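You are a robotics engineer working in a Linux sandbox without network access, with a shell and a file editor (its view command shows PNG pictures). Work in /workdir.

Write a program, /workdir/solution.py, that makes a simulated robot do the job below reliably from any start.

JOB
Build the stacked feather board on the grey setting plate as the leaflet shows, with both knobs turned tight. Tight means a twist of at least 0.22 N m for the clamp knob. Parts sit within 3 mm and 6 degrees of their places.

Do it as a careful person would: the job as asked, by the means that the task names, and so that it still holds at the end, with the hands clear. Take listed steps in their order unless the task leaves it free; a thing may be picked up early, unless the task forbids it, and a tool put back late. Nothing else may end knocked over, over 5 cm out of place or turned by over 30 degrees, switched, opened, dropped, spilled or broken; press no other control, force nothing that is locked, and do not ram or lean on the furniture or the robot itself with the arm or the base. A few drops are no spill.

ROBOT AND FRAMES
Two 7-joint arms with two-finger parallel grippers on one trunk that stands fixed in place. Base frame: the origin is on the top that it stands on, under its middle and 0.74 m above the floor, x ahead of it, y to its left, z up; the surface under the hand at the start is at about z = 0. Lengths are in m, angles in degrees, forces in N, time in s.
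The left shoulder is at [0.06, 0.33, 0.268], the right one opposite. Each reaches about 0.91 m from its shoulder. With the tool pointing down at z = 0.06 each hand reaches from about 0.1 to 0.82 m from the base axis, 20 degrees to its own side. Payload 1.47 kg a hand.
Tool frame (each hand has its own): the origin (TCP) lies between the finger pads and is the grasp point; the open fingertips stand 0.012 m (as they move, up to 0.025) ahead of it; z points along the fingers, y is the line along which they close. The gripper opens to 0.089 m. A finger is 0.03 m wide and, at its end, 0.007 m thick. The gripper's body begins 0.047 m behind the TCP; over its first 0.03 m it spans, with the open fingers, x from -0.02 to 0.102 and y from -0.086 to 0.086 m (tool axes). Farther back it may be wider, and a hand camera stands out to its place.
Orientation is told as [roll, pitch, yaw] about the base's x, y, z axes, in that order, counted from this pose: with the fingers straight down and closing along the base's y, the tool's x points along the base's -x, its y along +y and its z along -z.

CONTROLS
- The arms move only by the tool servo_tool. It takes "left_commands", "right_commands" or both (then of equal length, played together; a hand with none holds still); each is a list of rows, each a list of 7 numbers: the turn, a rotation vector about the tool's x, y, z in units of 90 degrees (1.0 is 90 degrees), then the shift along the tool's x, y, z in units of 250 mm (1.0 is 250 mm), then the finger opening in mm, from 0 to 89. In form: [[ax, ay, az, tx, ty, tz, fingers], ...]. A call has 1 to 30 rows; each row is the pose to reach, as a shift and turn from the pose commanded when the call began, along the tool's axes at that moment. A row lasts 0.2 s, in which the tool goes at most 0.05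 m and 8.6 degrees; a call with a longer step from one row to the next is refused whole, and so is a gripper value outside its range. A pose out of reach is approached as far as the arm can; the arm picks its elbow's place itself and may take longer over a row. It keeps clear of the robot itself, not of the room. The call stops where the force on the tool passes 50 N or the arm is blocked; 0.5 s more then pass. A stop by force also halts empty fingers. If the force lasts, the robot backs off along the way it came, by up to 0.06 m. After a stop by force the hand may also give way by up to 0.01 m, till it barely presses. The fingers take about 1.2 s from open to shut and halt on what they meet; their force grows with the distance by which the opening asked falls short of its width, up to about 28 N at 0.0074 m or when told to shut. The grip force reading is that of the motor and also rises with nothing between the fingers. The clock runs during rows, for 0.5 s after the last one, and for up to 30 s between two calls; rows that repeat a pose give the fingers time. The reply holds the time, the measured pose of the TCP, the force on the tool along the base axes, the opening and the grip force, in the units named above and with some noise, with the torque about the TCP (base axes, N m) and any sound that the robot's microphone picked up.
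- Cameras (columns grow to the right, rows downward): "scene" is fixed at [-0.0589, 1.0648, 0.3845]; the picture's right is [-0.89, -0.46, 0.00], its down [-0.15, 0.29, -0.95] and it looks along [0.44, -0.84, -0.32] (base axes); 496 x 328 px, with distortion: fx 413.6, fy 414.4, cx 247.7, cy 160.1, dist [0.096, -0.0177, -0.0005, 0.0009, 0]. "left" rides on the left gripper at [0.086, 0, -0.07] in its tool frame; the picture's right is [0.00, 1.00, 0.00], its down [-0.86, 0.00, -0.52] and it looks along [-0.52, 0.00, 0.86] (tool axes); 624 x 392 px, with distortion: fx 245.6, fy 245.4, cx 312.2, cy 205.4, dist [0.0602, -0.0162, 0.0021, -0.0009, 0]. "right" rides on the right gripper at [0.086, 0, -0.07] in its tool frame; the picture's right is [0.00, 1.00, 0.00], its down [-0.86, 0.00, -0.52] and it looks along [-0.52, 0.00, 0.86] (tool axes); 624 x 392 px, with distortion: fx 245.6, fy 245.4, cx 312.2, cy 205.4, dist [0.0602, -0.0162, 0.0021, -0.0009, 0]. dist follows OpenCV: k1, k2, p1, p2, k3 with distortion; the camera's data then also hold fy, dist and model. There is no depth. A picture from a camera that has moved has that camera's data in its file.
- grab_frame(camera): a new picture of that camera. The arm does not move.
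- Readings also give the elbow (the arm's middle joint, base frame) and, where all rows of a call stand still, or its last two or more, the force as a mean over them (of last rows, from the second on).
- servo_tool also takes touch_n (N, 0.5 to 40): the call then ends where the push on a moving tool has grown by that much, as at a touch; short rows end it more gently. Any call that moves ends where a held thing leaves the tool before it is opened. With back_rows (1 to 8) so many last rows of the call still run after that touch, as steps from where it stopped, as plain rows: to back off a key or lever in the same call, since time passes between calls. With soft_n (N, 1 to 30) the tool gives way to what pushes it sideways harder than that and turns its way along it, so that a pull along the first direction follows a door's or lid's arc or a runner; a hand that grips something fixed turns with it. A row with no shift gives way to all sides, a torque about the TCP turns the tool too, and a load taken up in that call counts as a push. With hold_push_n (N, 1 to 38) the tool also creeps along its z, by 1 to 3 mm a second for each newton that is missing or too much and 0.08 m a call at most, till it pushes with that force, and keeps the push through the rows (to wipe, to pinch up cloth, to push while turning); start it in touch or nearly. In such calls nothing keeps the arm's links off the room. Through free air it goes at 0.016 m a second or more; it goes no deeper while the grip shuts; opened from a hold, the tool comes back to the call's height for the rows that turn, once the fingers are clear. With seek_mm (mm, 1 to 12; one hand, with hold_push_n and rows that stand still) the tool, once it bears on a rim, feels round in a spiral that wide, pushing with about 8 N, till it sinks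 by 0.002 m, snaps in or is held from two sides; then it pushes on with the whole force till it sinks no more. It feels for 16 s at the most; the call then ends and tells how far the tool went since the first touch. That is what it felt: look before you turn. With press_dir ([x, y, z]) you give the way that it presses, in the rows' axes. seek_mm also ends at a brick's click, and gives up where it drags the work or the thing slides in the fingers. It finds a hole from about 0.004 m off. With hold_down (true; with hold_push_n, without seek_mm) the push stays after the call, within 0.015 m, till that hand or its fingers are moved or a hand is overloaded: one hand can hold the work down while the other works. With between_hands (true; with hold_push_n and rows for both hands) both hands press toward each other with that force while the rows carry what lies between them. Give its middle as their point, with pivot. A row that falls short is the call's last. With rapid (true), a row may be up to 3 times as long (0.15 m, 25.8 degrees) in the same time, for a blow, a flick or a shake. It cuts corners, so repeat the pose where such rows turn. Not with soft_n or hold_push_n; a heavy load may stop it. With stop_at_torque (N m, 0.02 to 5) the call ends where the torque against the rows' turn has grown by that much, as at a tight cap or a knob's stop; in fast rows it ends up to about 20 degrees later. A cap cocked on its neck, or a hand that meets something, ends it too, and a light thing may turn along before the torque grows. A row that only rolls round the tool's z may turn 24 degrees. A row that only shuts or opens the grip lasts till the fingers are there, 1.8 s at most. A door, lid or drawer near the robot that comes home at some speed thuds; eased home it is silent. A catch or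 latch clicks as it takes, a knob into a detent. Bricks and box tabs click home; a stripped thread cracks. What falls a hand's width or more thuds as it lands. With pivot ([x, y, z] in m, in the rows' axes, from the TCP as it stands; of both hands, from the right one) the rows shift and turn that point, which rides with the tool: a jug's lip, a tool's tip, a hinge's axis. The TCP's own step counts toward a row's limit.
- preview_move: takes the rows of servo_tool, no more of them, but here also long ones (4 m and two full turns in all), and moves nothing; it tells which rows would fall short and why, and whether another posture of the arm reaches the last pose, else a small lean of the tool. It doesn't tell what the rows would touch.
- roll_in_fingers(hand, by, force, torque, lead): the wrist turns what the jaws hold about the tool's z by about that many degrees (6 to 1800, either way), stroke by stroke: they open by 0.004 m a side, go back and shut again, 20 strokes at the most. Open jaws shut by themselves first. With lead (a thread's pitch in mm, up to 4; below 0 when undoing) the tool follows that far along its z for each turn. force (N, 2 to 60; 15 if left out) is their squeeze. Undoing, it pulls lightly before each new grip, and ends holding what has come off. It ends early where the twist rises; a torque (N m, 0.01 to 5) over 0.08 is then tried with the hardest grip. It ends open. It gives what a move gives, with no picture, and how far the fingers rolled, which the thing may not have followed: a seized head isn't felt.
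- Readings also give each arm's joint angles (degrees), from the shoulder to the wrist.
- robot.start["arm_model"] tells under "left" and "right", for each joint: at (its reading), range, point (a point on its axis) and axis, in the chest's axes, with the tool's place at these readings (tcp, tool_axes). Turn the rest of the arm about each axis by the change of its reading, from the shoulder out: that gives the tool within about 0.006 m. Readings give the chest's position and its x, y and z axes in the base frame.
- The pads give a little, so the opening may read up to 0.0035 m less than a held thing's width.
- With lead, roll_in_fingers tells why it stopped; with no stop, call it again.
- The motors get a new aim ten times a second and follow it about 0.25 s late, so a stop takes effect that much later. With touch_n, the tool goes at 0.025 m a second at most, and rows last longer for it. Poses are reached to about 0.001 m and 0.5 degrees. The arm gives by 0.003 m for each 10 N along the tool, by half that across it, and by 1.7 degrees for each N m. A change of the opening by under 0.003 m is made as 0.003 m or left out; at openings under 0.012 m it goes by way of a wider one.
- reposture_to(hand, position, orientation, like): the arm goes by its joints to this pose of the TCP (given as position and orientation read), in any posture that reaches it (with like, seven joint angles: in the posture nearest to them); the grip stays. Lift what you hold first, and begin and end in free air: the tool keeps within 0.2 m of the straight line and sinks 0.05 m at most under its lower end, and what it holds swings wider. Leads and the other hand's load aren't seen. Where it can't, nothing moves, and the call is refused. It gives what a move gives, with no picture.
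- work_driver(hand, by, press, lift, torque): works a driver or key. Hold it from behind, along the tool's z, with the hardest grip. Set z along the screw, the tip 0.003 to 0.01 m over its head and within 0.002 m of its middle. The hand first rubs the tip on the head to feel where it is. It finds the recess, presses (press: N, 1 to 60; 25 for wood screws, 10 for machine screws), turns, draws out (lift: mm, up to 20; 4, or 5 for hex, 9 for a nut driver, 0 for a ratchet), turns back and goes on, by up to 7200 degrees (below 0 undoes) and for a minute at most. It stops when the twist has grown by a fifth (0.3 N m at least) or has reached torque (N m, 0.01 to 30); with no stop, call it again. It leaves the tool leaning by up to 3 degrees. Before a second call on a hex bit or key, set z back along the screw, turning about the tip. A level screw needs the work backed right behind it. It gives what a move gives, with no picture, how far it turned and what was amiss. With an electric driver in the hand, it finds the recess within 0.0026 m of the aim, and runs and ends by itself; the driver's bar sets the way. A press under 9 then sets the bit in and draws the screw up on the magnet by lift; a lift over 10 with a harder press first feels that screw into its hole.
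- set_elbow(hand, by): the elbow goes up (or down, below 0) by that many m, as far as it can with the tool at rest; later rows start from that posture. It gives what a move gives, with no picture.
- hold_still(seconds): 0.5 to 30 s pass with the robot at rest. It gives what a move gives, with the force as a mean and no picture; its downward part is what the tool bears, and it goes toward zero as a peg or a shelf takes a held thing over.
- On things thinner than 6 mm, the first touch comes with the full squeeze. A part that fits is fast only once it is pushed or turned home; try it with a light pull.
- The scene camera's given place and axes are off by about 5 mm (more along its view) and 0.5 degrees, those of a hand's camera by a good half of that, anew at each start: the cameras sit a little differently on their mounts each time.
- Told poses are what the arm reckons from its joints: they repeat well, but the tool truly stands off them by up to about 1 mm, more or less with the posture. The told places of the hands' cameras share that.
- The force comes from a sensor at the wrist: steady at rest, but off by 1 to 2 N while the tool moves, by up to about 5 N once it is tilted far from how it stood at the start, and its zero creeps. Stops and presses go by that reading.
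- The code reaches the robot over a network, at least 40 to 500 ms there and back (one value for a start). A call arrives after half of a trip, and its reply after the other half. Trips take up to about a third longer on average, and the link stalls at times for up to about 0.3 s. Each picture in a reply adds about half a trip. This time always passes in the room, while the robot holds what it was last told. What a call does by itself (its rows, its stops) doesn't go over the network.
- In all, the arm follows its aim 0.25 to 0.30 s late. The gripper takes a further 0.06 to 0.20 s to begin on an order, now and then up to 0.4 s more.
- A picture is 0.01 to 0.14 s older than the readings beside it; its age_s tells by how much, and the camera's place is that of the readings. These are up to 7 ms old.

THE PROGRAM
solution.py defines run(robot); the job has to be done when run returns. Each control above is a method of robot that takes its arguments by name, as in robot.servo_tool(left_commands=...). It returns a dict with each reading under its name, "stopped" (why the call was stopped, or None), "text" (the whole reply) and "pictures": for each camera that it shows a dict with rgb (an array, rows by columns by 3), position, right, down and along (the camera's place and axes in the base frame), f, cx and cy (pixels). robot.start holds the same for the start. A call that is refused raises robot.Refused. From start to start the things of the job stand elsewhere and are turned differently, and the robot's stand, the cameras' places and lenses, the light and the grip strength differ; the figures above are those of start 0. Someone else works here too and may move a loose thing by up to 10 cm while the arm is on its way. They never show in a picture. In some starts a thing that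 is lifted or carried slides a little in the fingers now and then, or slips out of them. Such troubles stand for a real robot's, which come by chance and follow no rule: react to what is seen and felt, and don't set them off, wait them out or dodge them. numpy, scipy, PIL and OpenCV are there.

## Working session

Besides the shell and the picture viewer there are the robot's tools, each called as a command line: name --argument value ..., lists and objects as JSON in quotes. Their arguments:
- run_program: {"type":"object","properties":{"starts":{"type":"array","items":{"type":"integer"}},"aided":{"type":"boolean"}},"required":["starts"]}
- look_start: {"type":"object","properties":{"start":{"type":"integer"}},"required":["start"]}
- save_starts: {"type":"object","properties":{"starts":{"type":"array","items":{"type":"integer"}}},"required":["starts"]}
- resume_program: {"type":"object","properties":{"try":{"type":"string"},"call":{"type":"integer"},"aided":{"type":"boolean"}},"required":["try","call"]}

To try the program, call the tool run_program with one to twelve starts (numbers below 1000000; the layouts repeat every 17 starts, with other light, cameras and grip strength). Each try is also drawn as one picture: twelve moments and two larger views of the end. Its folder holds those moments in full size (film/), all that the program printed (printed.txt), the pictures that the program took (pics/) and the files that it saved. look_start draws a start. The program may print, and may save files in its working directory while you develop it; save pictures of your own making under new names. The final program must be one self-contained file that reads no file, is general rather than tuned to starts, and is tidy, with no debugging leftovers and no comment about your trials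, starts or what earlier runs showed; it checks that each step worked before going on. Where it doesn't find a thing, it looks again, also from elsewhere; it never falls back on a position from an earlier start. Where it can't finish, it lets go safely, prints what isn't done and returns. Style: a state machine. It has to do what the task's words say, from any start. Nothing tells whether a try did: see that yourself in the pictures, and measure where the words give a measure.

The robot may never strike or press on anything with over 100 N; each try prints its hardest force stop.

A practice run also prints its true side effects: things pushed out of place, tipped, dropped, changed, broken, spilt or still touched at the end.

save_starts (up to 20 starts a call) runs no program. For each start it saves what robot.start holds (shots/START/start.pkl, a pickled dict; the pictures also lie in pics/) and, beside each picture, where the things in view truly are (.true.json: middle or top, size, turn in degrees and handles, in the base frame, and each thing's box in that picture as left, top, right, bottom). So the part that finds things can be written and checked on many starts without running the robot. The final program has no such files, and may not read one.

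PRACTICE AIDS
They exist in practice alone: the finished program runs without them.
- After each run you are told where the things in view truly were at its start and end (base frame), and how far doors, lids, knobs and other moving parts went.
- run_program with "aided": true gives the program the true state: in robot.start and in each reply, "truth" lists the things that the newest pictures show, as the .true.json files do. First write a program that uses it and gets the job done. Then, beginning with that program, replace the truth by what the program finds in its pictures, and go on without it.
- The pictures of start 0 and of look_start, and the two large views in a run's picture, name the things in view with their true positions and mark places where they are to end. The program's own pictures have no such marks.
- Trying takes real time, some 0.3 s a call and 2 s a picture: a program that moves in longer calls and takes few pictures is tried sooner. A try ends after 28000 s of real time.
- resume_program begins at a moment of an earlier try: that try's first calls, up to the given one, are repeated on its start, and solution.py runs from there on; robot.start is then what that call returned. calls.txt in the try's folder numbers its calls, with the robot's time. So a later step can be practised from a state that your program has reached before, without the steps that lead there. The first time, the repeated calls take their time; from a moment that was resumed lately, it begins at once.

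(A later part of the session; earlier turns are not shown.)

```bash
cd /workdir; cat src/c_vision.py
```

```text
# ------------------------------------------------------------------ pictures

def camera_frame(picture):
    T = np.eye(4)
    axes = np.column_stack([picture["right"], picture["down"], picture["along"]])
    T[:3, :3] = Rotation.from_matrix(axes).as_matrix()
    T[:3, 3] = picture["position"]
    return T


class View:
    """A picture of a hand's camera, with the tool's pose and a mask of what is hidden in it."""

    def __init__(self, picture, tool, mount, opening):
        self.rgb = picture["rgb"].astype(np.float32)
        self.focal = np.array([picture["f"], picture["fy"]])
        self.centre = np.array([picture["cx"], picture["cy"]])
        self.dist = picture["dist"]
        self.tool, self.mount = tool, mount
        self.hidden = self.covered([apply(tool, box) for box in finger_boxes(opening)], 3)
        self.hidden[:3] = self.hidden[-3:] = self.hidden[:, :3] = self.hidden[:, -3:] = True

    @property
    def camera(self):
        return self.tool @ self.mount

    def tint(self):
        return against_wood(self.rgb)

    def pixels(self, points):
        """Where points given in the camera's frame show; those far outside the view go off the picture."""
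        depth = np.maximum(points[..., 2], 0.003)
        x, y = np.clip(points[..., 0] / depth, -1.9, 1.9), np.clip(points[..., 1] / depth, -1.5, 1.5)
        k1, k2, p1, p2, k3 = self.dist
        r2 = x * x + y * y
        k = 1 + r2 * (k1 + r2 * (k2 + r2 * k3))
        return np.stack([x * k + 2 * p1 * x * y + p2 * (r2 + 2 * x * x),
                         y * k + 2 * p2 * x * y + p1 * (r2 + 2 * y * y)], -1) * self.focal + self.centre

    def project(self, points):
        return self.pixels(apply(inv(self.camera), points))

    def colours(self, pixels):
        grid = pixels.astype(np.float32)
        return np.maximum(cv2.remap(self.rgb, grid[..., 0], grid[..., 1], cv2.INTER_CUBIC), 0)

    def shows(self, pixels):
        rows, columns = self.hidden.shape
        return ~self.hidden[np.clip(pixels[..., 1].round(), 0, rows - 1).astype(int),
                            np.clip(pixels[..., 0].round(), 0, columns - 1).astype(int)]

    def covered(self, solids, margin):
        """The pixels that convex solids cover, each given by its corners."""
        cover = np.zeros(self.rgb.shape[:2], np.uint8)
        for corners in solids:
            hull = cv2.convexHull(self.project(corners).round().astype(np.int32))
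            cv2.fillConvexPoly(cover, hull, 1)
            cv2.polylines(cover, [hull], True, 1, max(2 * margin, 1))
        return cover > 0

    def showing(self, solids):
        """The pixels whose rays meet one of the solids above the table."""
        rows, columns = self.hidden.shape
        pixels = np.stack(np.meshgrid(np.arange(0.5, columns, 2), np.arange(0.5, rows, 2)), -1)
        rays = cv2.undistortPoints(((pixels - self.centre) / self.focal).reshape(-1, 1, 2), np.eye(3), np.array(self.dist))
        rays, eye = cv2.convertPointsToHomogeneous(rays)[:, 0] @ self.camera[:3, :3].T, self.camera[:3, 3]
        met = solids.meet(eye, rays, eye[2] / np.maximum(-rays[:, 2], 0.01))
        return met.reshape(pixels.shape[:2]).repeat(2, 0).repeat(2, 1)

    def without(self, pixels):
        view = copy.copy(self)
        view.hidden = self.hidden | pixels
        return view


# ------------------------------------------------------------------ fitting edges

def trace_edges(view, in_camera, edges, reach):
    """Searches across each edge sample for the place where the face's colour ends.

    Returns the pixels found, the search directions, which samples are in sight and which were found."""
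    points = apply(in_camera, edges[:, :3])
    outward = edges[:, 3:] @ in_camera[:3, :3].T
    at = view.pixels(points)
    along = view.pixels(points + 1e-4 * np.cross(in_camera[:3, 2], outward)) - at
    along /= np.maximum(norm(along), 1e-9)[:, None]
    across = np.column_stack([along[:, 1], -along[:, 0]])
    across *= np.sign(((view.pixels(points + 1e-4 * outward) - at) * across).sum(1))[:, None]
    seen = view.shows(at - reach * across) & view.shows(at + reach * across)
    if seen.sum() < 5:
        return at, across, seen, np.zeros_like(seen)
    steps = np.arange(-reach - 3, reach + 3.1, 0.5)
    line = at[:, None] + across[:, None] * steps[:, None]
    profile = sum(view.colours(line + k * along[:, None]) for k in (-1, 0, 1)) / 3
    change = norm(profile[:, 7:-3] - profile[:, 3:-7])
    inner, steps = np.log(profile[:, :-10] + 8), steps[5:-5]
    face = np.median(inner[seen, max(0, len(steps) // 2 - 3)], axis=0)
    merit = np.sqrt(change) * np.exp(-0.5 * (norm(inner - face) / 0.45) ** 2 - 0.5 * (steps / reach) ** 2)
    row, i = np.arange(len(at)), merit[:, 1:-1].argmax(1) + 1
    for _ in range(3):
        i = np.clip(i + (change[row, i + 1] > change[row, i]) - (change[row, i - 1] > change[row, i]),
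                    1, len(steps) - 2)
    before, peak, after = change[row, i - 1], change[row, i], change[row, i + 1]
    offset = steps[i] + 0.25 * np.clip((before - after) / np.minimum(before - 2 * peak + after, -1e-6), -2, 2)
    return at + across * offset[:, None], across, seen, seen & (peak > 9) & (np.abs(offset) < reach)


def align(sightings, place, count, reaches):
    """Finds the `count` unknowns, each of unit spread, that lay edge models on their pictures.

    sightings are pairs of a view and edges; place(x) gives for each the model's frame in the camera's.
    Returns the unknowns, the share of the edge in sight and the share of that which matches."""
    x = np.zeros(count)
    for reach in reaches:
        traced = [trace_edges(view, T, edges, reach) for (view, edges), T in zip(sightings, place(x))]

        def misfit(y):
            return np.concatenate([((view.pixels(apply(T, edges[found, :3])) - at[found]) * across[found]).sum(1)
                                   for (view, edges), T, (at, across, _, found)
                                   in zip(sightings, place(y), traced)])

        for _ in range(3):
            error = misfit(x)
            slope = np.column_stack([(misfit(x + 0.01 * e) - error) / 0.01 for e in np.eye(count)])
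            weight = 1 / (1 + (error / (0.2 * reach)) ** 2) ** 1.5 / 0.6 ** 2
            x = x - np.linalg.solve(slope.T @ (slope * weight[:, None]) + np.eye(count),
                                    slope.T @ (weight * error) + x)
    seen = np.concatenate([t[2] for t in traced])
    return x, seen.mean(), (np.abs(misfit(x)) < 0.7).sum() / max(seen.sum(), 8)


Fit = collections.namedtuple("Fit", "pose seen match")


def fit(sightings, guess, spread, reaches=(5, 3, 2, 1.5), axes=np.eye(4)):
    """Refines a pose; spread says how far it may be off along (mm) and about (degrees) axes that ride with it."""
    spread = np.array(spread, float)
    free = np.flatnonzero(spread)
    to_cameras = [inv(view.camera) for view, _ in sightings]

    def moved(x):
        change = np.zeros(6)
        change[free] = x * spread[free]
        return guess @ axes @ pose(change[:3] * MM, change[3:]) @ inv(axes)

    x, seen, match = align(sightings, lambda y: [T @ moved(y) for T in to_cameras], len(free), reaches)
    return Fit(moved(x), seen, match)


def facing(view, T, edges):
    """Which edge samples of a part at T lie on a side that is turned toward the camera."""
    return ((apply(inv(T), view.camera[:3, 3]) - edges[:, :3]) * edges[:, 3:]).sum(1) > 0


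def silhouette(view, shape, T):
    """The edges along which a held part stands out.

    Those of a feather's head or a spacer are the far ones of its top and the near ones above its lead-in."""
    if shape is KNOB:
        return [KNOB_RING]
    if shape not in (FEATHER, SPACER):
        return [shape.edges]
    top, low = (rim(shape.outline, z, 0.6) for z in (shape.height / MM, 1.6 * (shape is FEATHER)))
    head, near = (top[:, 1] > 0) | (shape is SPACER), facing(view, T, top)
    return [top[head & ~near], low[head & near]]


# ------------------------------------------------------------------ finding parts on the table

def between(value, low, high, soft):
    return np.clip(np.minimum(value - low, high - value) / soft + 0.5, 0, 1)


def colour_range(*bounds):
    """A test of how well tints lie within bounds, each given as low, high and softness."""
    return lambda *tint: np.prod([between(value, *bound) for value, bound in zip(tint, bounds)], axis=0)


WOOD = colour_range((-0.7, 0.3, 0.01), (-0.06, 0.06, 0.01), (-0.09, 0.09, 0.01))
PAPER = colour_range((-0.25, 2, 0.01), (0.06, 0.3, 0.01), (0.1, 0.45, 0.01))
GREY = colour_range((-1.2, -0.1, 0.2), (0.03, 0.4, 0.05), (0.13, 0.5, 0.08))
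BLACK = colour_range((-5, -0.8, 0.3), (-0.1, 0.4, 0.1))
LOOKS = {  # a part's colour, and the least stencil score and edge match at which it counts as found
    PLATE: (GREY, 0.7, 0.3),
    BAR: (colour_range((-0.4, 0.8, 0.15), (0.03, 0.3, 0.05), (0.13, 0.45, 0.08)), 0.6, 0.6),
    BODY: (colour_range((-5, 5, 1), (0.42, 3, 0.2), (0.0, 0.45, 0.1)), 0.33, 0.55),
    FEATHER: (colour_range((0.08, 0.9, 0.14), (0.04, 0.2, 0.05), (0.0, 0.18, 0.05)), 0.33, 0.86),
    SPACER: (colour_range((-0.15, 0.8, 0.2), (0.06, 0.3, 0.05), (0.16, 0.45, 0.08)), 0.33, 0.75),
    KNOB: (lambda *tint: np.maximum(BLACK(*tint), GREY(*tint)), 0.33, 0.55),
}


def tints(rgb):
    """Lightness, green over red and blue over green, as logarithms."""
    log = np.log(rgb + 4)
    return np.stack([log.mean(-1), log[..., 1] - log[..., 0], log[..., 2] - log[..., 1]], -1)


def against_wood(rgb):
    """The picture's tints less those of the bare table near each pixel."""
    tint = tints(cv2.GaussianBlur(rgb, (0, 0), 0.6))
    small = cv2.resize(tint, None, fx=0.25, fy=0.25, interpolation=cv2.INTER_AREA)
    warmth = -small[..., 1] - small[..., 2]
    lit = (small[..., 0] > 3.9) & (warmth < 0.85)
    usual = np.median(small[lit & (warmth >= np.percentile(warmth[lit], 93) - 0.1)], axis=0)
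    bare = ((np.abs(small[..., 1] - usual[1]) < 0.065) & (np.abs(small[..., 2] - usual[2]) < 0.08)
            & (small[..., 0] > usual[0] - 0.7)).astype(np.float32)
    total, weight = 1e-5 * usual, 1e-5
    for width, share in ((7, 1), (25, 0.03)):
        total = total + share * cv2.GaussianBlur(small * bare[..., None], (0, 0), width)
        weight = weight + share * cv2.GaussianBlur(bare, (0, 0), width)[..., None]
    return tint - cv2.resize((total / weight).astype(np.float32), tint.shape[1::-1])


def plan_view(view, image, cells):
    """The image's values at a grid of places, and which of them are in sight."""
    pixels = view.project(cells).astype(np.float32)
    return cv2.remap(image.astype(np.float32), pixels[..., 0], pixels[..., 1], cv2.INTER_LINEAR), view.shows(pixels)


def grid(low, high, height, grain):
    xs, ys = (np.arange(a, b, grain) for a, b in zip(low, high))
    return np.stack(np.meshgrid(xs, ys, [height]), -1)[:, :, 0]


@functools.lru_cache(None)
def stencil(shape, yaw):
    """Weights that reward the part's colour on its top face and punish it just outside."""
    size = int(shape.radius / shape.grain) + 5
    face = np.zeros((2 * size + 1,) * 2, np.uint8)
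    for k, outline in enumerate([shape.outline] + (shape.holes if shape is not PLATE else [])):
        corners = apply(flat(0, 0, 0, yaw), lift(outline, 0))[:, :2] / shape.grain + size
        cv2.fillPoly(face, [(corners * 16).round().astype(np.int32)], int(k == 0), shift=4)
    ring = cv2.dilate(face, np.ones((3, 3), np.uint8), iterations=3) - face
    return ((4 if shape is LEAFLET else 1) * face / face.sum() - ring / ring.sum()).astype(np.float32)


def best_places(image, cells, shape, least):
    """Where the shape's stencil suits a plan view: pairs of pose and score, the best first."""
    best, best_yaw = np.zeros_like(image), np.zeros_like(image)
    for yaw in shape.yaws:
        score = cv2.filter2D(image, -1, stencil(shape, yaw), borderType=cv2.BORDER_CONSTANT)
        best_yaw[score > best] = yaw
        best = np.maximum(best, score)
    peaks = np.argwhere((best > least) & (best == ndimage.maximum_filter(best, int(shape.radius / shape.grain))))
    return [(flat(*cells[row, column, :2], 0, best_yaw[row, column]), best[row, column])
            for row, column in sorted(peaks, key=lambda cell: -best[tuple(cell)])[:20]]


def detect(view, shape, middle, span):
    """The upright parts of one shape on the table within `span` of `middle`: pairs of pose and match."""
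    colour, least_score, least_match = LOOKS[shape]
    cells = grid(middle - span - shape.radius, middle + span + shape.radius, shape.height, shape.grain)
    image, visible = plan_view(view, colour(*np.moveaxis(view.tint, -1, 0)), cells)
    spread, found = (3, 3, 0, 0, 0, 5 if shape.period else 0), []
    for guess, _ in best_places(image * visible, cells, shape, least_score):
        guesses = [guess] + [guess @ flat(0, y * MM, 0, 180) for y in (-6, 3) if shape is BODY]
        result = max((fit([(view, shape.edges)], T, spread, (5, 3, 2, 1.5)) for T in guesses), key=lambda f: f.match)
        if result.seen > 0.85 and result.match > least_match and all(
                apart(result.pose, T) > 0.6 * shape.radius for T, _ in found):
            found.append((result.pose, result.match))
    return found


# ------------------------------------------------------------------ finding parts that have fallen

def skin_of(prisms, step):
    """Even samples over upright prisms (outline, low, high in mm): rows of position and outward direction."""
    def within(outline, point):
        return cv2.pointPolygonTest(outline.astype(np.float32), point[:2], False) > 0

    rows = []
    for outline, low, high in prisms:
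        cells = grid(outline.min(0) + step / 2, outline.max(0), 0, step).reshape(-1, 3)[:, :2]
        inside = [cell for cell in cells if within(outline, cell)]
        rows += [np.hstack([lift(inside, z), [outward] * len(inside)]) for z, outward in ((low, -UP), (high, UP))]
        rows += [rim(outline, z, step) for z in np.arange(low + step / 2, high, step)]
    rows = np.vstack(rows)
    return rows[[not any(low < point[2] < high and within(outline, point) for outline, low, high in prisms)
                 for point in rows[:, :3] / MM + rows[:, 3:] / 2]]


SKINS = {
    BAR: skin_of([(BAR.outline, 0, 9)] + [(circle(4, x), 9, 89) for x in STUD_X], 4.5),
    BODY: skin_of([(oblong(190, 22, 0, 0, 37), 0, 19), (oblong(190, 33, 0, 0, -32.5), 0, 19)]
                  + [(oblong(43, 42, 0, x, 5), 0, 19) for x in (-73.5, 73.5)], 10),
    FEATHER: skin_of([(FEATHER.outline, 0, 16)], 2.67),
    SPACER: skin_of([(SPACER.outline, 0, 28)], 4),
    KNOB: skin_of([(KNOB.outline, 12, 25), (circle(10.5), 0, 12)], 4),
}
RESTS = {  # the directions of a part's own frame that can point down when it lies at rest, from upright to upside down
    BAR: [-UP, (0, 1, 0), (0, -1, 0)],
    BODY: [-UP, UP],
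    FEATHER: [-UP, (0.87, -0.5, 0), (-0.95, 0.31, 0), (0, 1, 0), UP],
    SPACER: [-UP, UP, (1, 0, 0)],
    KNOB: [-UP, (0.68, 0.5, -0.53), (0.81, 0.59, 0), UP],
}


def colour_mask(view, shape):
    return cv2.GaussianBlur(LOOKS[shape][0](*np.moveaxis(view.tint, -1, 0)).astype(np.float32), (0, 0), 1.5)


def colour_patches(views, shape, cells):
    """The places of a grid at which two views or more show a patch of the part's colour: pairs of vote and place."""
    values, visible = np.array([plan_view(view, colour_mask(view, shape), cells) for view in views]).swapaxes(0, 1)
    agreed = np.where(visible, values, 1).min(0) * (visible.sum(0) >= 2)
    votes = ndimage.gaussian_filter(agreed, 2) - ndimage.gaussian_filter(agreed, 10)
    peaks = (votes > 0.13) & (votes == ndimage.maximum_filter(votes, 15))
    return list(zip(votes[peaks], cells[peaks]))


def lying_pose(views, shape, spot):
    """The pose in which a part, on something as high as `spot` and near it, best explains the patches of its colour.

    The steep faces of a pale part seldom show that colour. Returns the pose, and its match less that around it."""
    skin, masks, random = SKINS[shape], [colour_mask(view, shape) for view in views], np.random.default_rng(0)
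    middle, steep = skin[:, :3].mean(0), 1 if shape in (KNOB, BODY) else 0.1

    def weigh(places, turns):
        points, normals = (rows @ turns.swapaxes(1, 2) for rows in (skin[:, :3] - middle, skin[:, 3:]))
        places = places - UP * points[..., 2].min(1)[:, None]
        points, up = points + places[:, None], np.interp(normals[..., 2], (0.5, 0.7), (steep, 1))
        score = full = 0
        for view, mask in zip(views, masks):
            colour, visible = plan_view(view, mask, points)
            rays = view.camera[:3, 3] - points
            area = visible * np.maximum((rays * normals).sum(-1) / norm(rays), 0)
            score = score + (area * (colour * (0.3 + 0.7 * up) - (1 - colour) * 0.8 * up)).sum(1)
            full = full + (area * up).sum(1)
        return score, score / np.maximum(full, 0.12 * len(skin)), places

    def climb(place, turn, rounds, tipping):
        for share in rounds:
            jitter = np.vstack([np.zeros(6), random.normal(size=(24, 6))]) * share
            places = np.abs(UP * (place + jitter[:, :3] * 0.008 * tipping)) + (1, 1, 0) * (
                place + jitter[:, :3] * 0.2 * shape.radius)
            turns = Rotation.from_rotvec(jitter[:, 3:] * (0.3 * tipping, 0.3 * tipping, 0.25)).as_matrix() @ turn
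            scores = weigh(places, turns)[0]
            place, turn = places[scores.argmax()], turns[scores.argmax()]
        return scores.max(), place, turn

    def best(trials, count):
        return sorted(trials, key=lambda trial: -trial[0])[:count]

    trials = [climb(spot, flat(0, 0, 0, yaw)[:3, :3] @ swing(down, -UP)[:3, :3], (1, 1, 0.6), False)
              for down in RESTS[shape] for yaw in range(0, 360, 30)]
    trials = best([climb(*trial[1:], np.geomspace(0.5, 0.08, 6), False) for trial in best(trials, 16)], 5)
    tipped = best([climb(*trial[1:], np.geomspace(1, 0.1, 20), True) for trial in trials], 1)[0]
    _, place, turn = tipped if tipped[0] > 1.12 * trials[0][0] else trials[0]
    if shape is SPACER:
        axis = turn[:, 2] * np.copysign(1, turn[2, 2])
        turn = (flat(0, 0, 0, np.degrees(np.arctan2(axis[1], axis[0])))
                @ pose(turn=(0, np.degrees(np.arccos(min(axis[2], 1))), 0)))[:3, :3]
    _, match, places = weigh(place[None], turn[None])
    T = pose(places[0], Rotation.from_matrix(turn).as_rotvec(degrees=True)) @ pose(-middle)
    solid = [apply(T, skin[:, :3])]
    around = np.concatenate([mask[view.covered(solid, 10) & ~view.covered(solid, 4) & ~view.hidden]
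                             for view, mask in zip(views, masks)])
    print("     match %.2f around %.2f" % (match[0], around.mean()), apply(T, middle)) if globals().get("VERBOSE") else 0  #dbg
    return T, match[0] - around.sum() / (len(around) + 1)
```

```bash
cd /workdir; cat src/d_arm.py src/e_bench.py
```

```text
# ------------------------------------------------------------------ keeping clear
# Things in the room are rounded boxes (see block); what moves is rows of balls: x, y, z, radius.

class Solids:
    def __init__(self, boxes):
        frames = np.array([inv(T) for T, _, _ in boxes])
        self.turns, self.shifts = frames[:, :3, :3], frames[:, :3, 3:]
        self.halves = np.array([half for _, half, _ in boxes])[..., None]
        self.roundings = np.array([rounding for _, _, rounding in boxes])[:, None]

    def gaps(self, balls):
        outside = np.maximum(np.abs(self.turns @ balls[:, :3].T + self.shifts) - self.halves, 0)
        return (np.sqrt((outside ** 2).sum(1)) - self.roundings).min(0) - balls[:, 3]

    def gap(self, balls):
        return self.gaps(balls).min()

    def meet(self, start, rays, lengths):
        """Which rays meet a box before they end."""
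        start, rays = self.turns @ start[:, None] + self.shifts, self.turns @ rays.T + 1e-12
        walls = [(side * (self.halves + self.roundings[..., None]) - start) / rays for side in (1, -1)]
        return (np.maximum(np.minimum(*walls).max(1), 0) < np.minimum(np.maximum(*walls).min(1), lengths)).any(0)


def carried(T, balls):
    return np.column_stack([apply(T, balls[:, :3]), balls[:, 3]])


@functools.lru_cache(None)
def hand_balls(opening):
    """The hand in the tool's frame at an opening in mm."""
    half, tip = opening / 2, tip_reach(opening) / MM
    balls = [(0, 0, -140, 42), (94, 0, -86, 20), (72, 0, -98, 14), (50, 0, -108, 14), (-45, 0, -105, 20)]
    for side in (1, -1):
        balls += [(x, side * (half + 3.5), tip - z, 3.5) for x in (-11.5, -6, 0, 6, 11.5) for z in (3.5, 9)]
        balls += [(x, side * (half + 6.5), tip - z, 6.5) for x in (-8.5, 0, 8.5) for z in (18.5, 28, 38)]
        balls += [(0, side * (half + 18), tip - 52, 18), (0, side * (36 + half * 0.7), -52, 19),
                  (0, side * 24, -77, 32), (0, side * 22, -110, 38)]
    return np.array(balls) * MM


# ------------------------------------------------------------------ the arms

TRUNK = block(0, 0, 135, 0, 0, 270, 0, 38)


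class Fault(Exception):
    """Something did not go as planned; the state machine decides what follows."""


class OutOfReach(Fault):
    """An arm cannot get where a plan wants it."""


class Chain:
    """An arm's kinematics."""

    MARGIN = np.array([10, 8, 10, 3, 10, 8, 7])

    def __init__(self, start, hand):
        model, chest = start["arm_model"][hand], np.array(start["chest position"])
        self.rest, self.limits = np.array(model["at"]), np.array(model["range"])
        self.points = np.array(model["point"]) + chest
        self.axes = np.array(model["axis"]) / norm(model["axis"])[:, None]
        self.tool = pose(model["tcp"] + chest,
                         Rotation.from_matrix(np.transpose(model["tool_axes"])).as_rotvec(degrees=True))
        self.base, self.wrist_sense = self.points[0, :2], np.sign(self.axes[6] @ self.tool[:3, 2])

    def forward(self, joints):
        """The tool's frame, and a point on each joint's axis and its direction."""
        T, points, axes = np.eye(4), [], []
        for point, axis, angle in zip(self.points, self.axes, joints - self.rest):
            points.append(T[:3, :3] @ point + T[:3, 3])
            axes.append(T[:3, :3] @ axis)
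            step = pose(turn=axis * angle)
            step[:3, 3] = point - step[:3, :3] @ point
            T = T @ step
        return T @ self.tool, np.array(points), np.array(axes)

    def follow(self, joints, goal, swing=None):
        """The nearest joint angles that reach the goal; swing tilts the elbow's axis by so many degrees."""
        for _ in range(30):
            T, points, axes = self.forward(joints)
            error = np.r_[goal[:3, 3] - T[:3, 3], 0.3 * np.radians(turn_of(goal @ inv(T)))]
            slope = np.vstack([np.cross(axes, T[:3, 3] - points).T, 0.3 * axes.T])
            if swing is not None:
                error = np.r_[error, 0.2 * (np.sin(np.radians(swing)) - axes[3, 2])]
                slope = np.vstack([slope, 0.2 * np.cross(axes, axes[3])[:, 2] * (np.arange(7) < 3)])
            if norm(error) < 3e-4:
                return joints
            step = np.degrees(slope.T @ np.linalg.solve(slope @ slope.T + 2e-4 * np.eye(len(error)), error))
            joints = joints + step * min(1, 20 / np.abs(step).max())
        return None

    def posture(self, goal, swing):
        """Joint angles for the goal with the elbow up, or None."""
        wrist = apply(goal, (0, 0, -0.2))[:2] - self.base
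        far = norm(wrist)
        if not 0.13 < far < 0.73:
            return None
        joints = np.array([np.degrees(np.arctan2(wrist[1], wrist[0])) * self.axes[0, 2],
                           130 * (far - 0.35), 0, 205 - 190 * far, 0, 45, 0])
        T, _, axes = self.forward(joints)
        joints[6] = np.degrees(np.arctan2(np.cross(T[:3, 0], goal[:3, 0]) @ axes[6], T[:3, 0] @ goal[:3, 0]))
        joints = self.follow(joints, goal, swing)
        if joints is not None:
            joints[::2] = wrap(joints[::2])
        return joints if self.allows(joints) else None

    def allows(self, joints):
        return joints is not None and np.all((joints > self.limits[:, 0] + self.MARGIN)
                                             & (joints < self.limits[:, 1] - self.MARGIN))

    def balls(self, joints):
        """The tool's frame, and the links from the shoulder to the wrist as balls."""
        T, points, axes = self.forward(joints)
        forearm = axes[4] * (axes[4] @ (points[4] - points[3]))
        middles = [*np.linspace(points[1], points[2], 5), points[3],
                   *np.linspace(points[4] - forearm, points[4], 5), apply(T, (0, 0, -0.21))]
        return T, np.column_stack([middles, [0.07] * 6 + [0.055] * 6])

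    def column(self, margin=0):
        """The arm's foot, with its flange."""
        x, y = self.base / MM
        return [block(x, y, 135, 0, 0, 270, 0, 52 + margin), block(x, y, 4, 0, 0, 0, 0, 30)] + [
            block(x, y, 4, 110, 44, 0, yaw, 5) for yaw in (0, 45, 90, 135)]


class Arm:
    """One arm: its latest readings, the pose it was told to take, and its ways of moving."""

    def __init__(self, robot, hand):
        self.robot, self.hand = robot, hand
        self.chain = Chain(robot.start, hand)
        self.read(robot.start)
        self.aim, self.opening = self.pose, 89.0
        self.told_mount = inv(self.pose) @ camera_frame(robot.start["pictures"][hand])
        self.mount = self.told_mount.copy()

    def read(self, reply):
        def value(name):
            return np.array(reply[f"{self.hand}_{name}"], float)

        turn = Rotation.from_euler("xyz", value("orientation"), degrees=True).as_rotvec(degrees=True)
        self.pose = pose(value("position"), turn) @ DOWN
        self.joints, self.gap, self.moment = value("joint angles"), value("opening") / MM, value("moment")
        self.force = value("mean force" if f"{self.hand}_mean force" in reply else "ft_force")
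        self.stopped, self.text = reply["stopped"], reply.get("text", "")

    def view_of(self, picture):
        tool = camera_frame(picture) @ inv(self.told_mount)
        tool[:3, 3] = self.pose[:3, 3]
        return View(picture, tool, self.mount, self.gap)

    def look(self):
        return self.view_of(self.robot.grab_frame(camera=self.hand)["pictures"][self.hand])

    def rows(self, poses):
        steps = [inv(self.aim) @ T for T in poses]
        return {self.hand + "_commands": [np.r_[turn_of(step) / 90, step[:3, 3] / 0.25, self.opening].tolist()
                                          for step in steps]}

    def servo(self, poses, **options):
        self.read(self.robot.servo_tool(**self.rows(poses), **options))
        off = inv(poses[-1]) @ self.pose
        short = "out of reach" in self.text and (norm(off[:3, 3]) > 0.003 or norm(turn_of(off)) > 3)
        self.aim = self.pose if self.stopped or short or "hold_push_n" in options else poses[-1]
        if short and not self.stopped:
            print(self.text[self.text.find("out of reach"):][:200].replace("\n", " "))  #dbg
            raise OutOfReach(f"the {self.hand} hand fell short")

    def line(self, goal, step):
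        change = inv(self.aim) @ goal
        shift, turn = change[:3, 3], turn_of(change)
        count = int(np.ceil(max(norm(shift) / step, norm(turn) / 7, 1)))
        return [self.aim @ pose(shift * k / count, turn * k / count) for k in range(1, count + 1)]

    def glide(self, goal, step=0.02):
        """Goes straight to the goal through free air."""
        poses = self.line(goal, step)
        for first in range(0, len(poses), 30):
            self.servo(poses[first:first + 30])
            if self.stopped:
                raise Fault(f"the {self.hand} hand was stopped ({self.stopped})")

    def rise(self, height):
        self.glide(raised(self.aim, max(height - self.aim[2, 3], 0)))

    def feel(self, goal, force, step=0.004):
        """Goes straight toward the goal till it meets something; says whether it did."""
        way = [self.aim] + self.line(goal, 0.0002)
        self.servo(self.line(goal, max(step, norm(goal[:3, 3] - self.aim[:3, 3]) / 29)), touch_n=force)
        if self.stopped and "row's line" in self.stopped:
            self.aim = min(way, key=lambda T: norm(T[:3, 3] - self.pose[:3, 3]))
        return bool(self.stopped)

    def miss(self, goal, point):
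        """How far a point of the tool's frame lies from where the goal would have it."""
        return apply(self.pose, point) - apply(goal, point)

    def settle(self, goal, point, tolerance):
        """Comes down to the goal from a little above, again and again, till the point is where it should be.

        Says whether the tool met something."""
        for attempt in range(8):
            aim = goal if attempt == 0 else pose(-0.5 * self.miss(goal, point)) @ self.aim
            self.servo([raised(aim, height * MM) for height in (5, 5, 3.3, 1.6, 0)], touch_n=6)
            if self.stopped or norm(self.miss(goal, point)[:2]) < tolerance:
                break
        return bool(self.stopped)

    def twist(self, axis, angle, step, lead, **options):
        """Turns clockwise about an upright axis, sinking by `lead` for each turn."""
        self.servo([flat(*axis, -lead * a / 360, -a) @ flat(*-axis) @ self.aim
                    for a in np.linspace(0, angle, int(np.ceil(angle / step)) + 1)[1:]], **options)

    def roll(self, angle):
        """Rolls the empty hand about its own axis."""
        self.servo([self.aim @ pose(turn=(0, 0, a)) for a in np.linspace(0, angle, int(abs(angle) / 20) + 2)[1:]])

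    def can_glide(self, goal):
        return "fall short" not in self.robot.preview_move(**self.rows(self.line(goal, 0.03)))["text"]

    def can_reach(self, goal):
        text = self.robot.preview_move(**self.rows([goal]))["text"]  #dbg
        print("   preview", text[:260]) if "no clear posture" in text else 0  #dbg
        return "no clear posture" not in self.robot.preview_move(**self.rows([goal]))["text"]

    def set_fingers(self, opening):
        self.opening = float(opening)
        self.servo([self.aim] * 2)

    def reposture(self, joints, goal):
        angles = Rotation.from_matrix((goal @ DOWN)[:3, :3]).as_euler("xyz", degrees=True)
        self.read(self.robot.reposture_to(hand=self.hand, position=goal[:3, 3].tolist(),
                                          orientation=angles.tolist(), like=joints.tolist()))
        self.aim = self.pose if self.stopped else goal
        if self.stopped:
            raise Fault(f"the {self.hand} arm was stopped ({self.stopped})")


# ------------------------------------------------------------------ the bench

class Part:
    def __init__(self, shape, T, fallen=False):
        self.shape, self.pose, self.fallen = shape, T, fallen

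    @property
    def middle(self):
        return apply(self.pose, SKINS[self.shape][:, :3].mean(0))

    @property
    def floor(self):
        return apply(self.pose, SKINS[self.shape][:, :3])[:, 2].min()

    def boxes(self):
        return [(self.pose @ T, half, rounding) for T, half, rounding in self.shape.bulk]


def corners_of(box):
    T, half, rounding = box
    return apply(T, np.array(list(itertools.product((-1, 1), repeat=3))) * (half + rounding))


def ahead_of(view):
    """The middle of the patch of table that a view shows best."""
    camera = view.camera
    return camera[:2, 3] + 0.8 * camera[2, 3] * camera[:2, 2]


def best_of(finds, least):
    """Of pairs of pose and match, the pose that matches best, or None where none matches well enough."""
    return max([(None, least), *finds], key=lambda find: find[1])[0]


def plate_edges(view, T):
    """The plate's edges that stand out from this side: its far rim, the groove and the screws at its corners."""
    outer = rim(PLATE.outline, 18, 3)
    return np.vstack([outer[~facing(view, T, outer)], rim(PLATE.holes[0], 18, 3, True),
                      *[rim(screw, 18.7, 1.2, True) for screw in PLATE.holes[1:]]])


def calibrate(views, plate):
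    """A camera's place on its hand and the plate's pose, from views of the plate all round."""
    def unknowns(x):
        return (views[0].mount @ pose(x[:3] * [3, 3, 5] * MM, x[3:6] * 0.4),
                plate @ flat(x[6] * 4 * MM, x[7] * 4 * MM, 0, x[8]))

    def place(x):
        mount, T = unknowns(x)
        return [inv(view.tool @ mount) @ T for view in views]

    x, _, match = align([(view, plate_edges(view, plate)) for view in views], place, 9, (12, 8, 5, 3, 2, 1.5))
    return *unknowns(x), match


class Bench:
    """What is known of the bench: bare table, things to keep clear of, and the loose parts."""

    def __init__(self, views, plate, feet):
        self.plate, self.feet = Part(PLATE, plate), feet
        self.cells = grid((0, -0.9), (0.85, 1.1), 0, LEAFLET.grain)
        seen, wood, paper = np.zeros((3, *self.cells.shape[:2]), np.float32)
        for view in views:
            near = norm(self.cells - view.camera[:3, 3]) < 0.6
            for total, colour in ((wood, WOOD), (paper, PAPER)):
                value, visible = plan_view(view, colour(*np.moveaxis(view.tint, -1, 0)), self.cells)
                total += value * (visible & near)
            seen += visible & near
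        patches = ndimage.label(ndimage.binary_opening(wood > 0.7, iterations=2))[0]
        self.bare = np.isin(patches, np.flatnonzero(np.bincount(patches.ravel()) > 1500)) & (patches > 0)
        self.fixtures, self.loose, self.built = self.plate.boxes(), [], []
        self.add_wall_and_leaflets(paper > 0.5)
        self.gather(views, (BAR, BODY))
        self.add_foreign_things((seen > 0) & (wood < 0.7), paper > 0.5)
        self.gather(views, (FEATHER, SPACER, KNOB))
        for part in self.loose:
            self.bare |= norm(self.cells[..., :2] - part.middle[:2]) < part.shape.radius + 0.015

    def add_wall_and_leaflets(self, paper):
        rear = self.cells[0, self.bare.sum(0) > 8, 0].max()
        self.fixtures.append(block(rear / MM + 500, 0, 0, 1000, 4000, 2000))
        for T, _ in best_places((~self.bare * (0.95 + 0.05 * paper)).astype(np.float32), self.cells, LEAFLET, 3):
            if (self.plate.pose[0, 3] + 0.1 < T[0, 3] < rear - 0.1
                    and paper[norm(self.cells - apply(T, (0, 0.05, 0))) < 0.15].mean() > 0.1):
                self.fixtures += Part(LEAFLET, T).boxes()

    def add_foreign_things(self, covered, paper):
        """Whatever else covers a long patch of the table is taken for a tall thing of another job."""
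        table = np.zeros(covered.shape, np.uint8)
        cv2.fillConvexPoly(table, cv2.convexHull(np.argwhere(self.bare)[:, ::-1].astype(np.int32)), 1)
        covered &= ndimage.binary_erosion(table, iterations=3) & (self.cells[..., 0] > 0.14)
        known = Solids(self.fixtures + [box for part in self.loose for box in part.boxes()])
        covered[covered] = known.gaps(np.column_stack([self.cells[covered], np.zeros(covered.sum())])) > 0.025
        blobs, count = ndimage.label(ndimage.binary_opening(covered, iterations=2))
        for label in range(1, count + 1):
            places = self.cells[blobs == label][:, :2] / MM
            if np.ptp(places, axis=0).max() > 90:
                height = 270 if paper[blobs == label].mean() > 0.3 else 130
                self.fixtures += [block(*(band.min(0) + band.max(0)) / 2, 0, *np.ptp(band, axis=0), 2 * height, 0, 8)
                                  for band in np.array_split(places, 3)]

    def is_open(self, T, room=0.008):
        """Whether a loose part could lie here: on the table, and not within something else."""
        return T[0, 3] > 0.03 and Solids(self.fixtures).gap(np.array([[*T[:2, 3], 0.01, 0]])) > room

    def has_room(self, part):
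        """Whether a part could be where it seems to be, without its middle being inside something else."""
        return Solids(self.fixtures).gap(np.array([[*part.middle, 0]])) > 0

    def lacks(self, shape):
        return sum(part.shape is shape for part in self.loose + self.built) < NEEDED[shape]

    def gather(self, views, shapes):
        """Takes, for each shape, the finds that the views agree on most."""
        for shape in shapes:
            finds = [pair for view in views for pair in detect(view, shape, ahead_of(view), 0.3)
                     if self.is_open(pair[0])]
            for _ in range(NEEDED[shape]):
                if finds:
                    best = max(finds, key=lambda pair: pair[1] + sum(
                        match for T, match in finds if apart(T, pair[0]) < 0.008
                        and abs(wrap(yaw_of(T) - yaw_of(pair[0]), shape.period or 1)) < 10))[0]
                    self.loose.append(Part(shape, best))
                    finds = [pair for pair in finds if apart(pair[0], best) > shape.radius * 0.8]

    def boxes(self, but=None):
        return self.fixtures + [box for part in self.loose + self.built if part is not but for box in part.boxes()]

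    def masked(self, view, part, also=()):
        """The view less what is hidden by things that stand as high as the part's top, or higher."""
        level = part.pose[2, 3] + part.shape.height - 0.002
        others = [corners_of(box) for other in {part, *self.loose, *self.built, *also} for box in other.boxes()
                  if other is not part or box[2] > 0 and part.shape is BAR]
        return view.without(view.covered([corners for corners in others if corners[:, 2].max() > level], 1))

    def refit(self, view, part, spread, also=(), reaches=(5, 3, 2, 1.5)):
        """Fits a part where it is thought to be."""
        edges = plate_edges(view, part.pose) if part.shape is PLATE else part.shape.edges
        if part.shape is KNOB and part in self.built:
            edges = KNOB_RING
        return fit([(self.masked(view, part, also), edges)], part.pose, spread, reaches)

    def free_spots(self, part):
        """Places on the bare table with room around them for the part, the nearest to the plate first."""
        room = ndimage.distance_transform_edt(self.bare) * LEAFLET.grain
        spots = self.cells[::4, ::4][room[::4, ::4] > min(part.shape.radius, 0.05)]
        gaps = Solids(self.boxes(part)).gaps(np.column_stack([spots, np.zeros(len(spots))]))
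        spots = spots[(gaps > min(part.shape.radius, 0.05) + 0.015) & (spots[:, 0] > 0.25)]
        return spots[np.argsort(norm(spots - self.plate.pose[:3, 3]) + 0.3 * norm(spots - part.pose[:3, 3]))]

    def update(self, view, middle, span=0.13):
        """Brings the loose parts near `middle` up to date; returns those that the view shows."""
        shown = []
        for part in [part for part in self.loose if norm(part.pose[:2, 3] - middle) < span and not part.fallen]:
            result = self.refit(view, part, (3, 3, 0, 0, 0, 4 if part.shape.period else 0), reaches=(7, 5, 3, 2, 1.5))
            print("   see", part.shape.name, part.pose[:2, 3], "d %.1f seen %.2f match %.2f" % (apart(result.pose, part.pose) / MM, result.seen, result.match)) if result.match < 0.6 and result.seen > 0.5 else 0  #dbg
            if result.seen > 0.5 and result.match > LOOKS[part.shape][2] - 0.08:
                part.pose = result.pose
                shown.append(part)
            elif result.seen > 0.85 and result.match < 0.45 and apart(view.camera, part.pose) < view.camera[2, 3]:
                self.loose.remove(part)
        fallen = [part for part in self.loose if part.fallen]
        for shape in NEEDED:
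            if sum(part.shape is shape for part in shown + self.built) < NEEDED[shape]:
                for T, _ in detect(view, shape, middle, span):
                    if self.is_open(T) and all(apart(T, part.pose) > 0.012 for part in shown + fallen):
                        self.loose = [part for part in self.loose if part in shown or part.shape is not shape
                                      or apart(T, part.pose) > shape.radius]
                        shown.append(Part(shape, T))
                        self.loose.append(shown[-1])
        return shown

    def unexplained(self, view, shape):
        """The view less the known things that could be taken for a part of this shape."""
        alike = {shape, *{KNOB: [PLATE], BAR: [PLATE, SPACER]}.get(shape, [])}
        pixels = view.showing(Solids(self.fixtures[1:] + self.feet)) & (shape not in (FEATHER, BODY))
        for part in sorted([self.plate] + self.loose + self.built, key=lambda part: part.pose[2, 3]):
            if part.shape in alike or part.shape is BODY:
                pixels[view.covered(map(corners_of, part.boxes()), 3 * (part.shape in alike))] = part.shape in alike
        return view.without(pixels)

    def find_fallen(self, views, shape, middle, span, seat, likely=()):
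        """How a missing part may lie near `middle`, on the table, the board or the seat: pairs of pose and match.

        `likely` are places where it is looked for in any case."""
        views = [self.unexplained(view, shape) for view in views]
        patches = [(1, spot) for spot in likely if views]
        bodies = [part.pose[2, 3] + BODY.height for part in self.built if part.shape is BODY]
        for level in {0, PLATE.height, seat[2, 3], *bodies} if len(views) > 1 and self.lacks(shape) else ():
            for vote, cell in colour_patches(views, shape, grid(middle - span, middle + span,
                                                                level + 0.7 * shape.height, 2.5 * shape.grain)):
                if apart(pose(cell), self.plate.pose) < 0.14 if level else self.is_open(pose(cell), -0.005):
                    patches.append((vote, (*cell[:2], level)))
        finds = [lying_pose(views, shape, np.array(spot)) for _, spot in sorted(patches)[:-6:-1]]
        print("   fallen", [round(float(m), 2) for _, m in finds])  #dbg
        return [(T, match) for T, match in finds if self.has_room(Part(shape, T))]
```

```bash
cd /workdir; cat src/f_plan.py
```

```text
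# ------------------------------------------------------------------ ways to hold the parts

HOVER = 0.17


class Hold:
    """The fingertips at x, y, z (mm) of a part, the tool leaning about the line along which they close.

    z is the height of the tips' lower corners; `by_corner` puts these over x, y, not the tips' middles.
    `frame` is the tool's pose on the part, `landing` its pose over the place where the part is put down.
    In a hold that is not `exact` the part may turn as the jaws shut, and prove narrower than `width`."""

    def __init__(self, x, y, z, yaw, width, lean, cost=0.0, by_corner=False, spare=16):
        tip = flat(x * MM, y * MM, z * MM, yaw) @ DOWN @ pose(turn=(0, lean, 0))
        corner = tip[:3, 0] * -0.015 * np.sign(lean)
        self.frame = pose(-corner * (by_corner, by_corner, 1)) @ tip @ pose((0, 0, -tip_reach(width)))
        self.width, self.opening, self.cost = width, width + spare, cost + abs(lean) / 10
        self.landing, self.exact = self.frame, True

    def clears(self, boxes):
        """Whether the open fingers come down past the part's own bulk."""
        return all(Solids(boxes).gap(carried(raised(self.frame, height), hand_balls(self.opening))) > 0.003
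                   for height in (0, 0.006, 0.012))


def knob_holds(leans):
    """Each jaw lies on one lobe, which puts the knob's axis midway between them."""
    return [Hold(0, 0, 9, yaw, 41, lean) for yaw in range(0, 360, 36) for lean in leans]


def rail_holds(xs, leans):
    return [Hold(x, y, 5.5, yaw, width, lean, cost + abs(x) / 20) for y, width, cost in ((-32.5, 33, 0), (37, 22, 0.3))
            for yaw in (0, 180) for x in xs for lean in leans]


def feather_holds(leans):
    """By the tail, by the head, from end to end, and aslant over the tail, which swings into line as the jaws shut."""
    return [hold for turn, lean in itertools.product((0, 180), leans) for hold in (
        Hold(-12.25, -23.2, 2.5, 60 + turn, 7.8, lean), Hold(0, 12.4, 2.5, 75 + turn, 15.7, lean, 1, by_corner=True),
        Hold(-7, -12.1, 2.5, 150 + turn, 58.5, lean, 3, spare=10),
        *[Hold(-13.3, -25, 2.5, 60 + turn + skew, 7.8, lean, 5, spare=34) for skew in (35, -35)])
        if hold.clears(FEATHER.bulk)]


LEANS = (0, 15, -15, 28, -28, 40, -40, 50, -50)
FITTING_HOLDS = {  # holds in which a part can be fitted
    BAR: [Hold(-25, 0, 4, 0, 19, 0), Hold(25, 0, 4, 180, 19, 0)],
    BODY: rail_holds((0, -15, 15), (0,)),
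    FEATHER: [Hold(-12.25, -23.2, 2, 240, 7.8, 0), Hold(-13.25, -24.9, 2, 240, 7.8, -12, 2)],
    SPACER: [Hold(0, 0, 10, yaw, 28, 0) for yaw in range(0, 360, 30)],
    KNOB: knob_holds((0,)),
}
SHIFTING_HOLDS = {  # holds in which a part can be put elsewhere on the table
    BAR: [Hold(side * 25, 0, 2, 90 + side * 90, 19, lean) for side in (1, -1) for lean in (0, 12)] + [
        Hold(x, 0, 60, yaw, 8, lean, 4) for x in STUD_X for yaw in (90, 270) for lean in LEANS[:7]],
    BODY: rail_holds((0, -25, 25), LEANS[:5]),
    FEATHER: feather_holds(LEANS),
    SPACER: [Hold(0, 0, 6, yaw, 28, lean) for yaw in range(0, 360, 30) for lean in LEANS],
    KNOB: knob_holds(LEANS),
}


# Where a fallen part can be gripped: a point (mm) and a direction in its own frame, its width there, how steep
# that direction may lie, and through how many degrees the part may be left to topple when it is put down.
Grip = collections.namedtuple("Grip", "point across width slope topple", defaults=(0.45, 0))
GRIPS = {
    BAR: [Grip((0, 0, 4.5), UP, 9), Grip((0, 0, 4.5), (0, 1, 0), 19), *[Grip((x, 0, 36), (1, 0, 0), 8) for x in STUD_X]],
    BODY: [Grip((0, 37, 9.5), (0, 1, 0), 22), Grip((0, -32.5, 9.5), (0, 1, 0), 33)],
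    FEATHER: [Grip((0, 6, 8), UP, 16, topple=67), Grip((-13, -24.5, 8), UP, 16, topple=67),
              Grip((-12.25, -23.2, 8), (0.866, -0.5, 0), 7.8), Grip((-7, -12.1, 8), (0.5, 0.866, 0), 58.5, 0.1)],
    SPACER: [Grip((0, 0, 14), UP, 28), Grip((-9, 0, 14), UP, 28),
             *[Grip((0, 0, 14), flat(0, 0, 0, yaw)[:3, 0], 28, 0.14) for yaw in range(0, 180, 15)]],
    KNOB: [Grip(apply(flat(0, 0, 0, yaw), (6.8, 0, 18)), flat(0, 0, 0, yaw)[:3, 1], 41, 0.3) for yaw in range(0, 360, 72)],
}
# How the fingers take a grip: their depth below it, offset along it and spare opening (mm), and the cost of that.
BITES = ((12, 0, 16, 0), (2, 0, 10, 8), (2, 9, 10, 10), (2, -9, 10, 10))
MOST_TILT = 52


def upright(shape, T):
    return (abs(T[2, 2]) if shape is SPACER else T[2, 2]) > 0.99


def fallen_holds(part):
    """For each rest into which one swing of the hand brings a fallen part: its pose there, and the holds.

    The hand swings about the line along which the jaws close, so that neither finger gets under the part."""
    skin, holds = SKINS[part.shape][:, :3], []
    floor = apply(part.pose, skin)[:, 2].min() / MM
    for grip, turn, lean, (depth, aside, spare, cost) in itertools.product(
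            GRIPS[part.shape], (90, -90), (*LEANS, 58), BITES):
        (x, y, z), axis = apply(part.pose, np.array(grip.point) * MM) / MM, part.pose[:3, :3] @ grip.across
        if abs(axis[2]) < grip.slope:
            tips, yaw = max(floor + 2, z - depth), np.degrees(np.arctan2(axis[1], axis[0])) + turn
            hold = Hold(x - aside * axis[1], y + aside * axis[0], tips, yaw, grip.width, lean, cost, z - tips < 10, spare)
            if hold.clears(part.boxes()):
                hold.frame = inv(part.pose) @ hold.frame
                holds.append((grip, hold))
    for rest in RESTS[part.shape]:
        lying, fitting = swing(rest, -UP), []
        lying[2, 3] = -apply(lying, skin)[:, 2].min()
        for grip, hold in holds:
            tool, hold = lying @ hold.frame, copy.copy(hold)
            back = turn_of(swing(tool[:3, 2], -UP))
            short = max(0, norm(back) - MOST_TILT)
            if short <= grip.topple and abs(tool[2, 1]) < 0.45:
                released = pose(turn=back * short / (short + MOST_TILT)) @ lying
                released = raised(released, -apply(released, skin)[:, 2].min())
                balls = carried(released @ hold.frame, hand_balls(hold.width))
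                fall = max(0, (1.25 * balls[:, 3] - balls[:, 2]).max())
                hold.landing = raised(released, fall) @ hold.frame
                hold.cost += (tilt_of(hold.landing) + 2 * short) / 10 + fall / 0.005 + abs(tool[2, 1]) * 10
                fitting.append(hold)
        if fitting:
            yield lying, fitting


def pinches(part, lying):
    """Holds near the top of a part, across whatever the jaws meet there, to put it down as it now lies."""
    skin, holds = SKINS[part.shape], []
    points, normals = apply(part.pose, skin[:, :3]) / MM, skin[:, 3:] @ part.pose[:3, :3].T
    for depth, yaw, aside in itertools.product((5, 9, 13), range(0, 360, 15), (0, 9, -9)):
        z = max(points[:, 2].max() - depth, part.floor / MM + 2)
        above = points[:, 2] > z
        axes = flat(*points[above].mean(0), yaw) @ flat(aside, 0)
        along, across, _ = apply(inv(axes), points).T
        met = above & (np.abs(along) < 15)
        ends = np.array([across[met].min(initial=99), across[met].max(initial=-99)])
        if 5 < ends[1] - ends[0] < 64:
            square = min((side * normals[met & (np.abs(across - end) < 1.5)] @ axes[:3, 1]).max()
                         for side, end in zip((-1, 1), ends))
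            cost = np.ptp(ends) / 8 + (13 - depth) / 2 + abs(aside) / 3 + 20 * (1 - square)
            for lean in LEANS[:7]:
                hold = Hold(*apply(axes, (0, ends.mean(), 0))[:2], z, yaw, round(np.ptp(ends)), lean, cost, True, 12)
                hold.frame, hold.exact = inv(part.pose) @ hold.frame, False
                hold.landing = lying @ hold.frame
                holds.append(hold)
    return holds


def load_balls(shape, in_hand):
    """A held part as balls in the tool's frame."""
    corners = np.array(list(itertools.product((-1, 0, 1), (-1, 1), (-1, 1))))
    return np.vstack([np.column_stack([apply(in_hand @ T, corners * half), np.full(len(corners), rounding + 0.008)])
                      for T, half, rounding in shape.bulk])


# ------------------------------------------------------------------ planning moves

# A way down to a goal: the pose and joint angles above it, the least gap on the way, and whether
# the arm has to fold up, swing its elbow or turn its wrist so far that it may fall short.
Reach = collections.namedtuple("Reach", "goal hover joints gap strained")


class Planner:
    """Finds postures and routes for one arm among given boxes."""

    def __init__(self, chain, boxes):
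        self.chain, self.room, self.room_and_foot = chain, Solids(boxes), Solids(boxes + chain.column(22))

    def hand_gap(self, T, balls):
        balls = carried(T, balls)
        above_table = (balls[:, 2] - balls[:, 3])[balls[:, 3] > 0.01].min()
        return min(self.room_and_foot.gap(balls), above_table)

    def links_clear(self, joints):
        return self.chain.allows(joints) and self.room.gap(self.chain.balls(joints)[1]) > 0.005

    def stance(self, goal, above=()):
        """Joint angles at the last of the poses `above`, from which the tool can go through them to the goal.

        Also tells whether that strains the arm."""
        for swing in (0, 15, -15, 30, -30, 45, -45):
            joints = low = self.chain.posture(goal, swing)
            for T in above:
                joints = self.chain.follow(joints, T) if self.links_clear(joints) else None
            if self.links_clear(joints):
                return joints, low[3] > 175 or abs(swing) > 15 or abs(joints[2]) > 60 or abs(joints[4]) > 80
        return None, True

    def reach(self, goal, opening, least=0.003):
        """A straight way down to the goal with the fingers at this opening, or None."""
        height = max(HOVER - goal[2, 3], 0.06)
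        gap = min(self.hand_gap(raised(goal, share * height), hand_balls(opening))
                  for share in (0, 0.05, 0.1, 0.2, 0.35, 0.5, 0.75, 1))
        above = [raised(goal, share * height) for share in (0.25, 0.5, 0.75, 1)]
        joints, strained = self.stance(goal, above) if gap > least else (None, True)
        return None if joints is None else Reach(goal, above[-1], joints, gap, strained)

    def route(self, start, end, balls, detours):
        """The joint angles to stop at on a clear way from start to end with at least so many detours, or None."""
        def drawn_in(joints):
            T = self.chain.forward(joints)[0]
            out = T[:2, 3] - self.chain.base
            bearing = np.clip(np.arctan2(out[1], out[0]), -1.1, 1.1)
            place = self.chain.base + 0.34 * np.array([np.cos(bearing), np.sin(bearing)])
            return self.chain.follow(joints, flat(*place, 0.27, yaw_of(T @ DOWN)) @ DOWN, 0)

        def gap(joints):
            T, links = self.chain.balls(joints)
            return min(self.hand_gap(T, balls), self.room.gap(links))

        least = min(0.02, gap(start), gap(end)) - 0.004
        for via in ([], [(start + end) / 2], [start], [end], [start, end]):
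            stops = [start, *map(drawn_in, via), end]
            if len(via) >= detours and all(map(self.chain.allows, stops[1:-1])) and all(
                    gap(joints) > least for a, b in zip(stops, stops[1:]) for joints in np.linspace(a, b, 20)):
                return [stop for a, b in zip(stops, stops[1:])
                        for stop in np.linspace(a, b, 2 + int(abs(a[0] - b[0]) / 75))[1:]]
        return None
```

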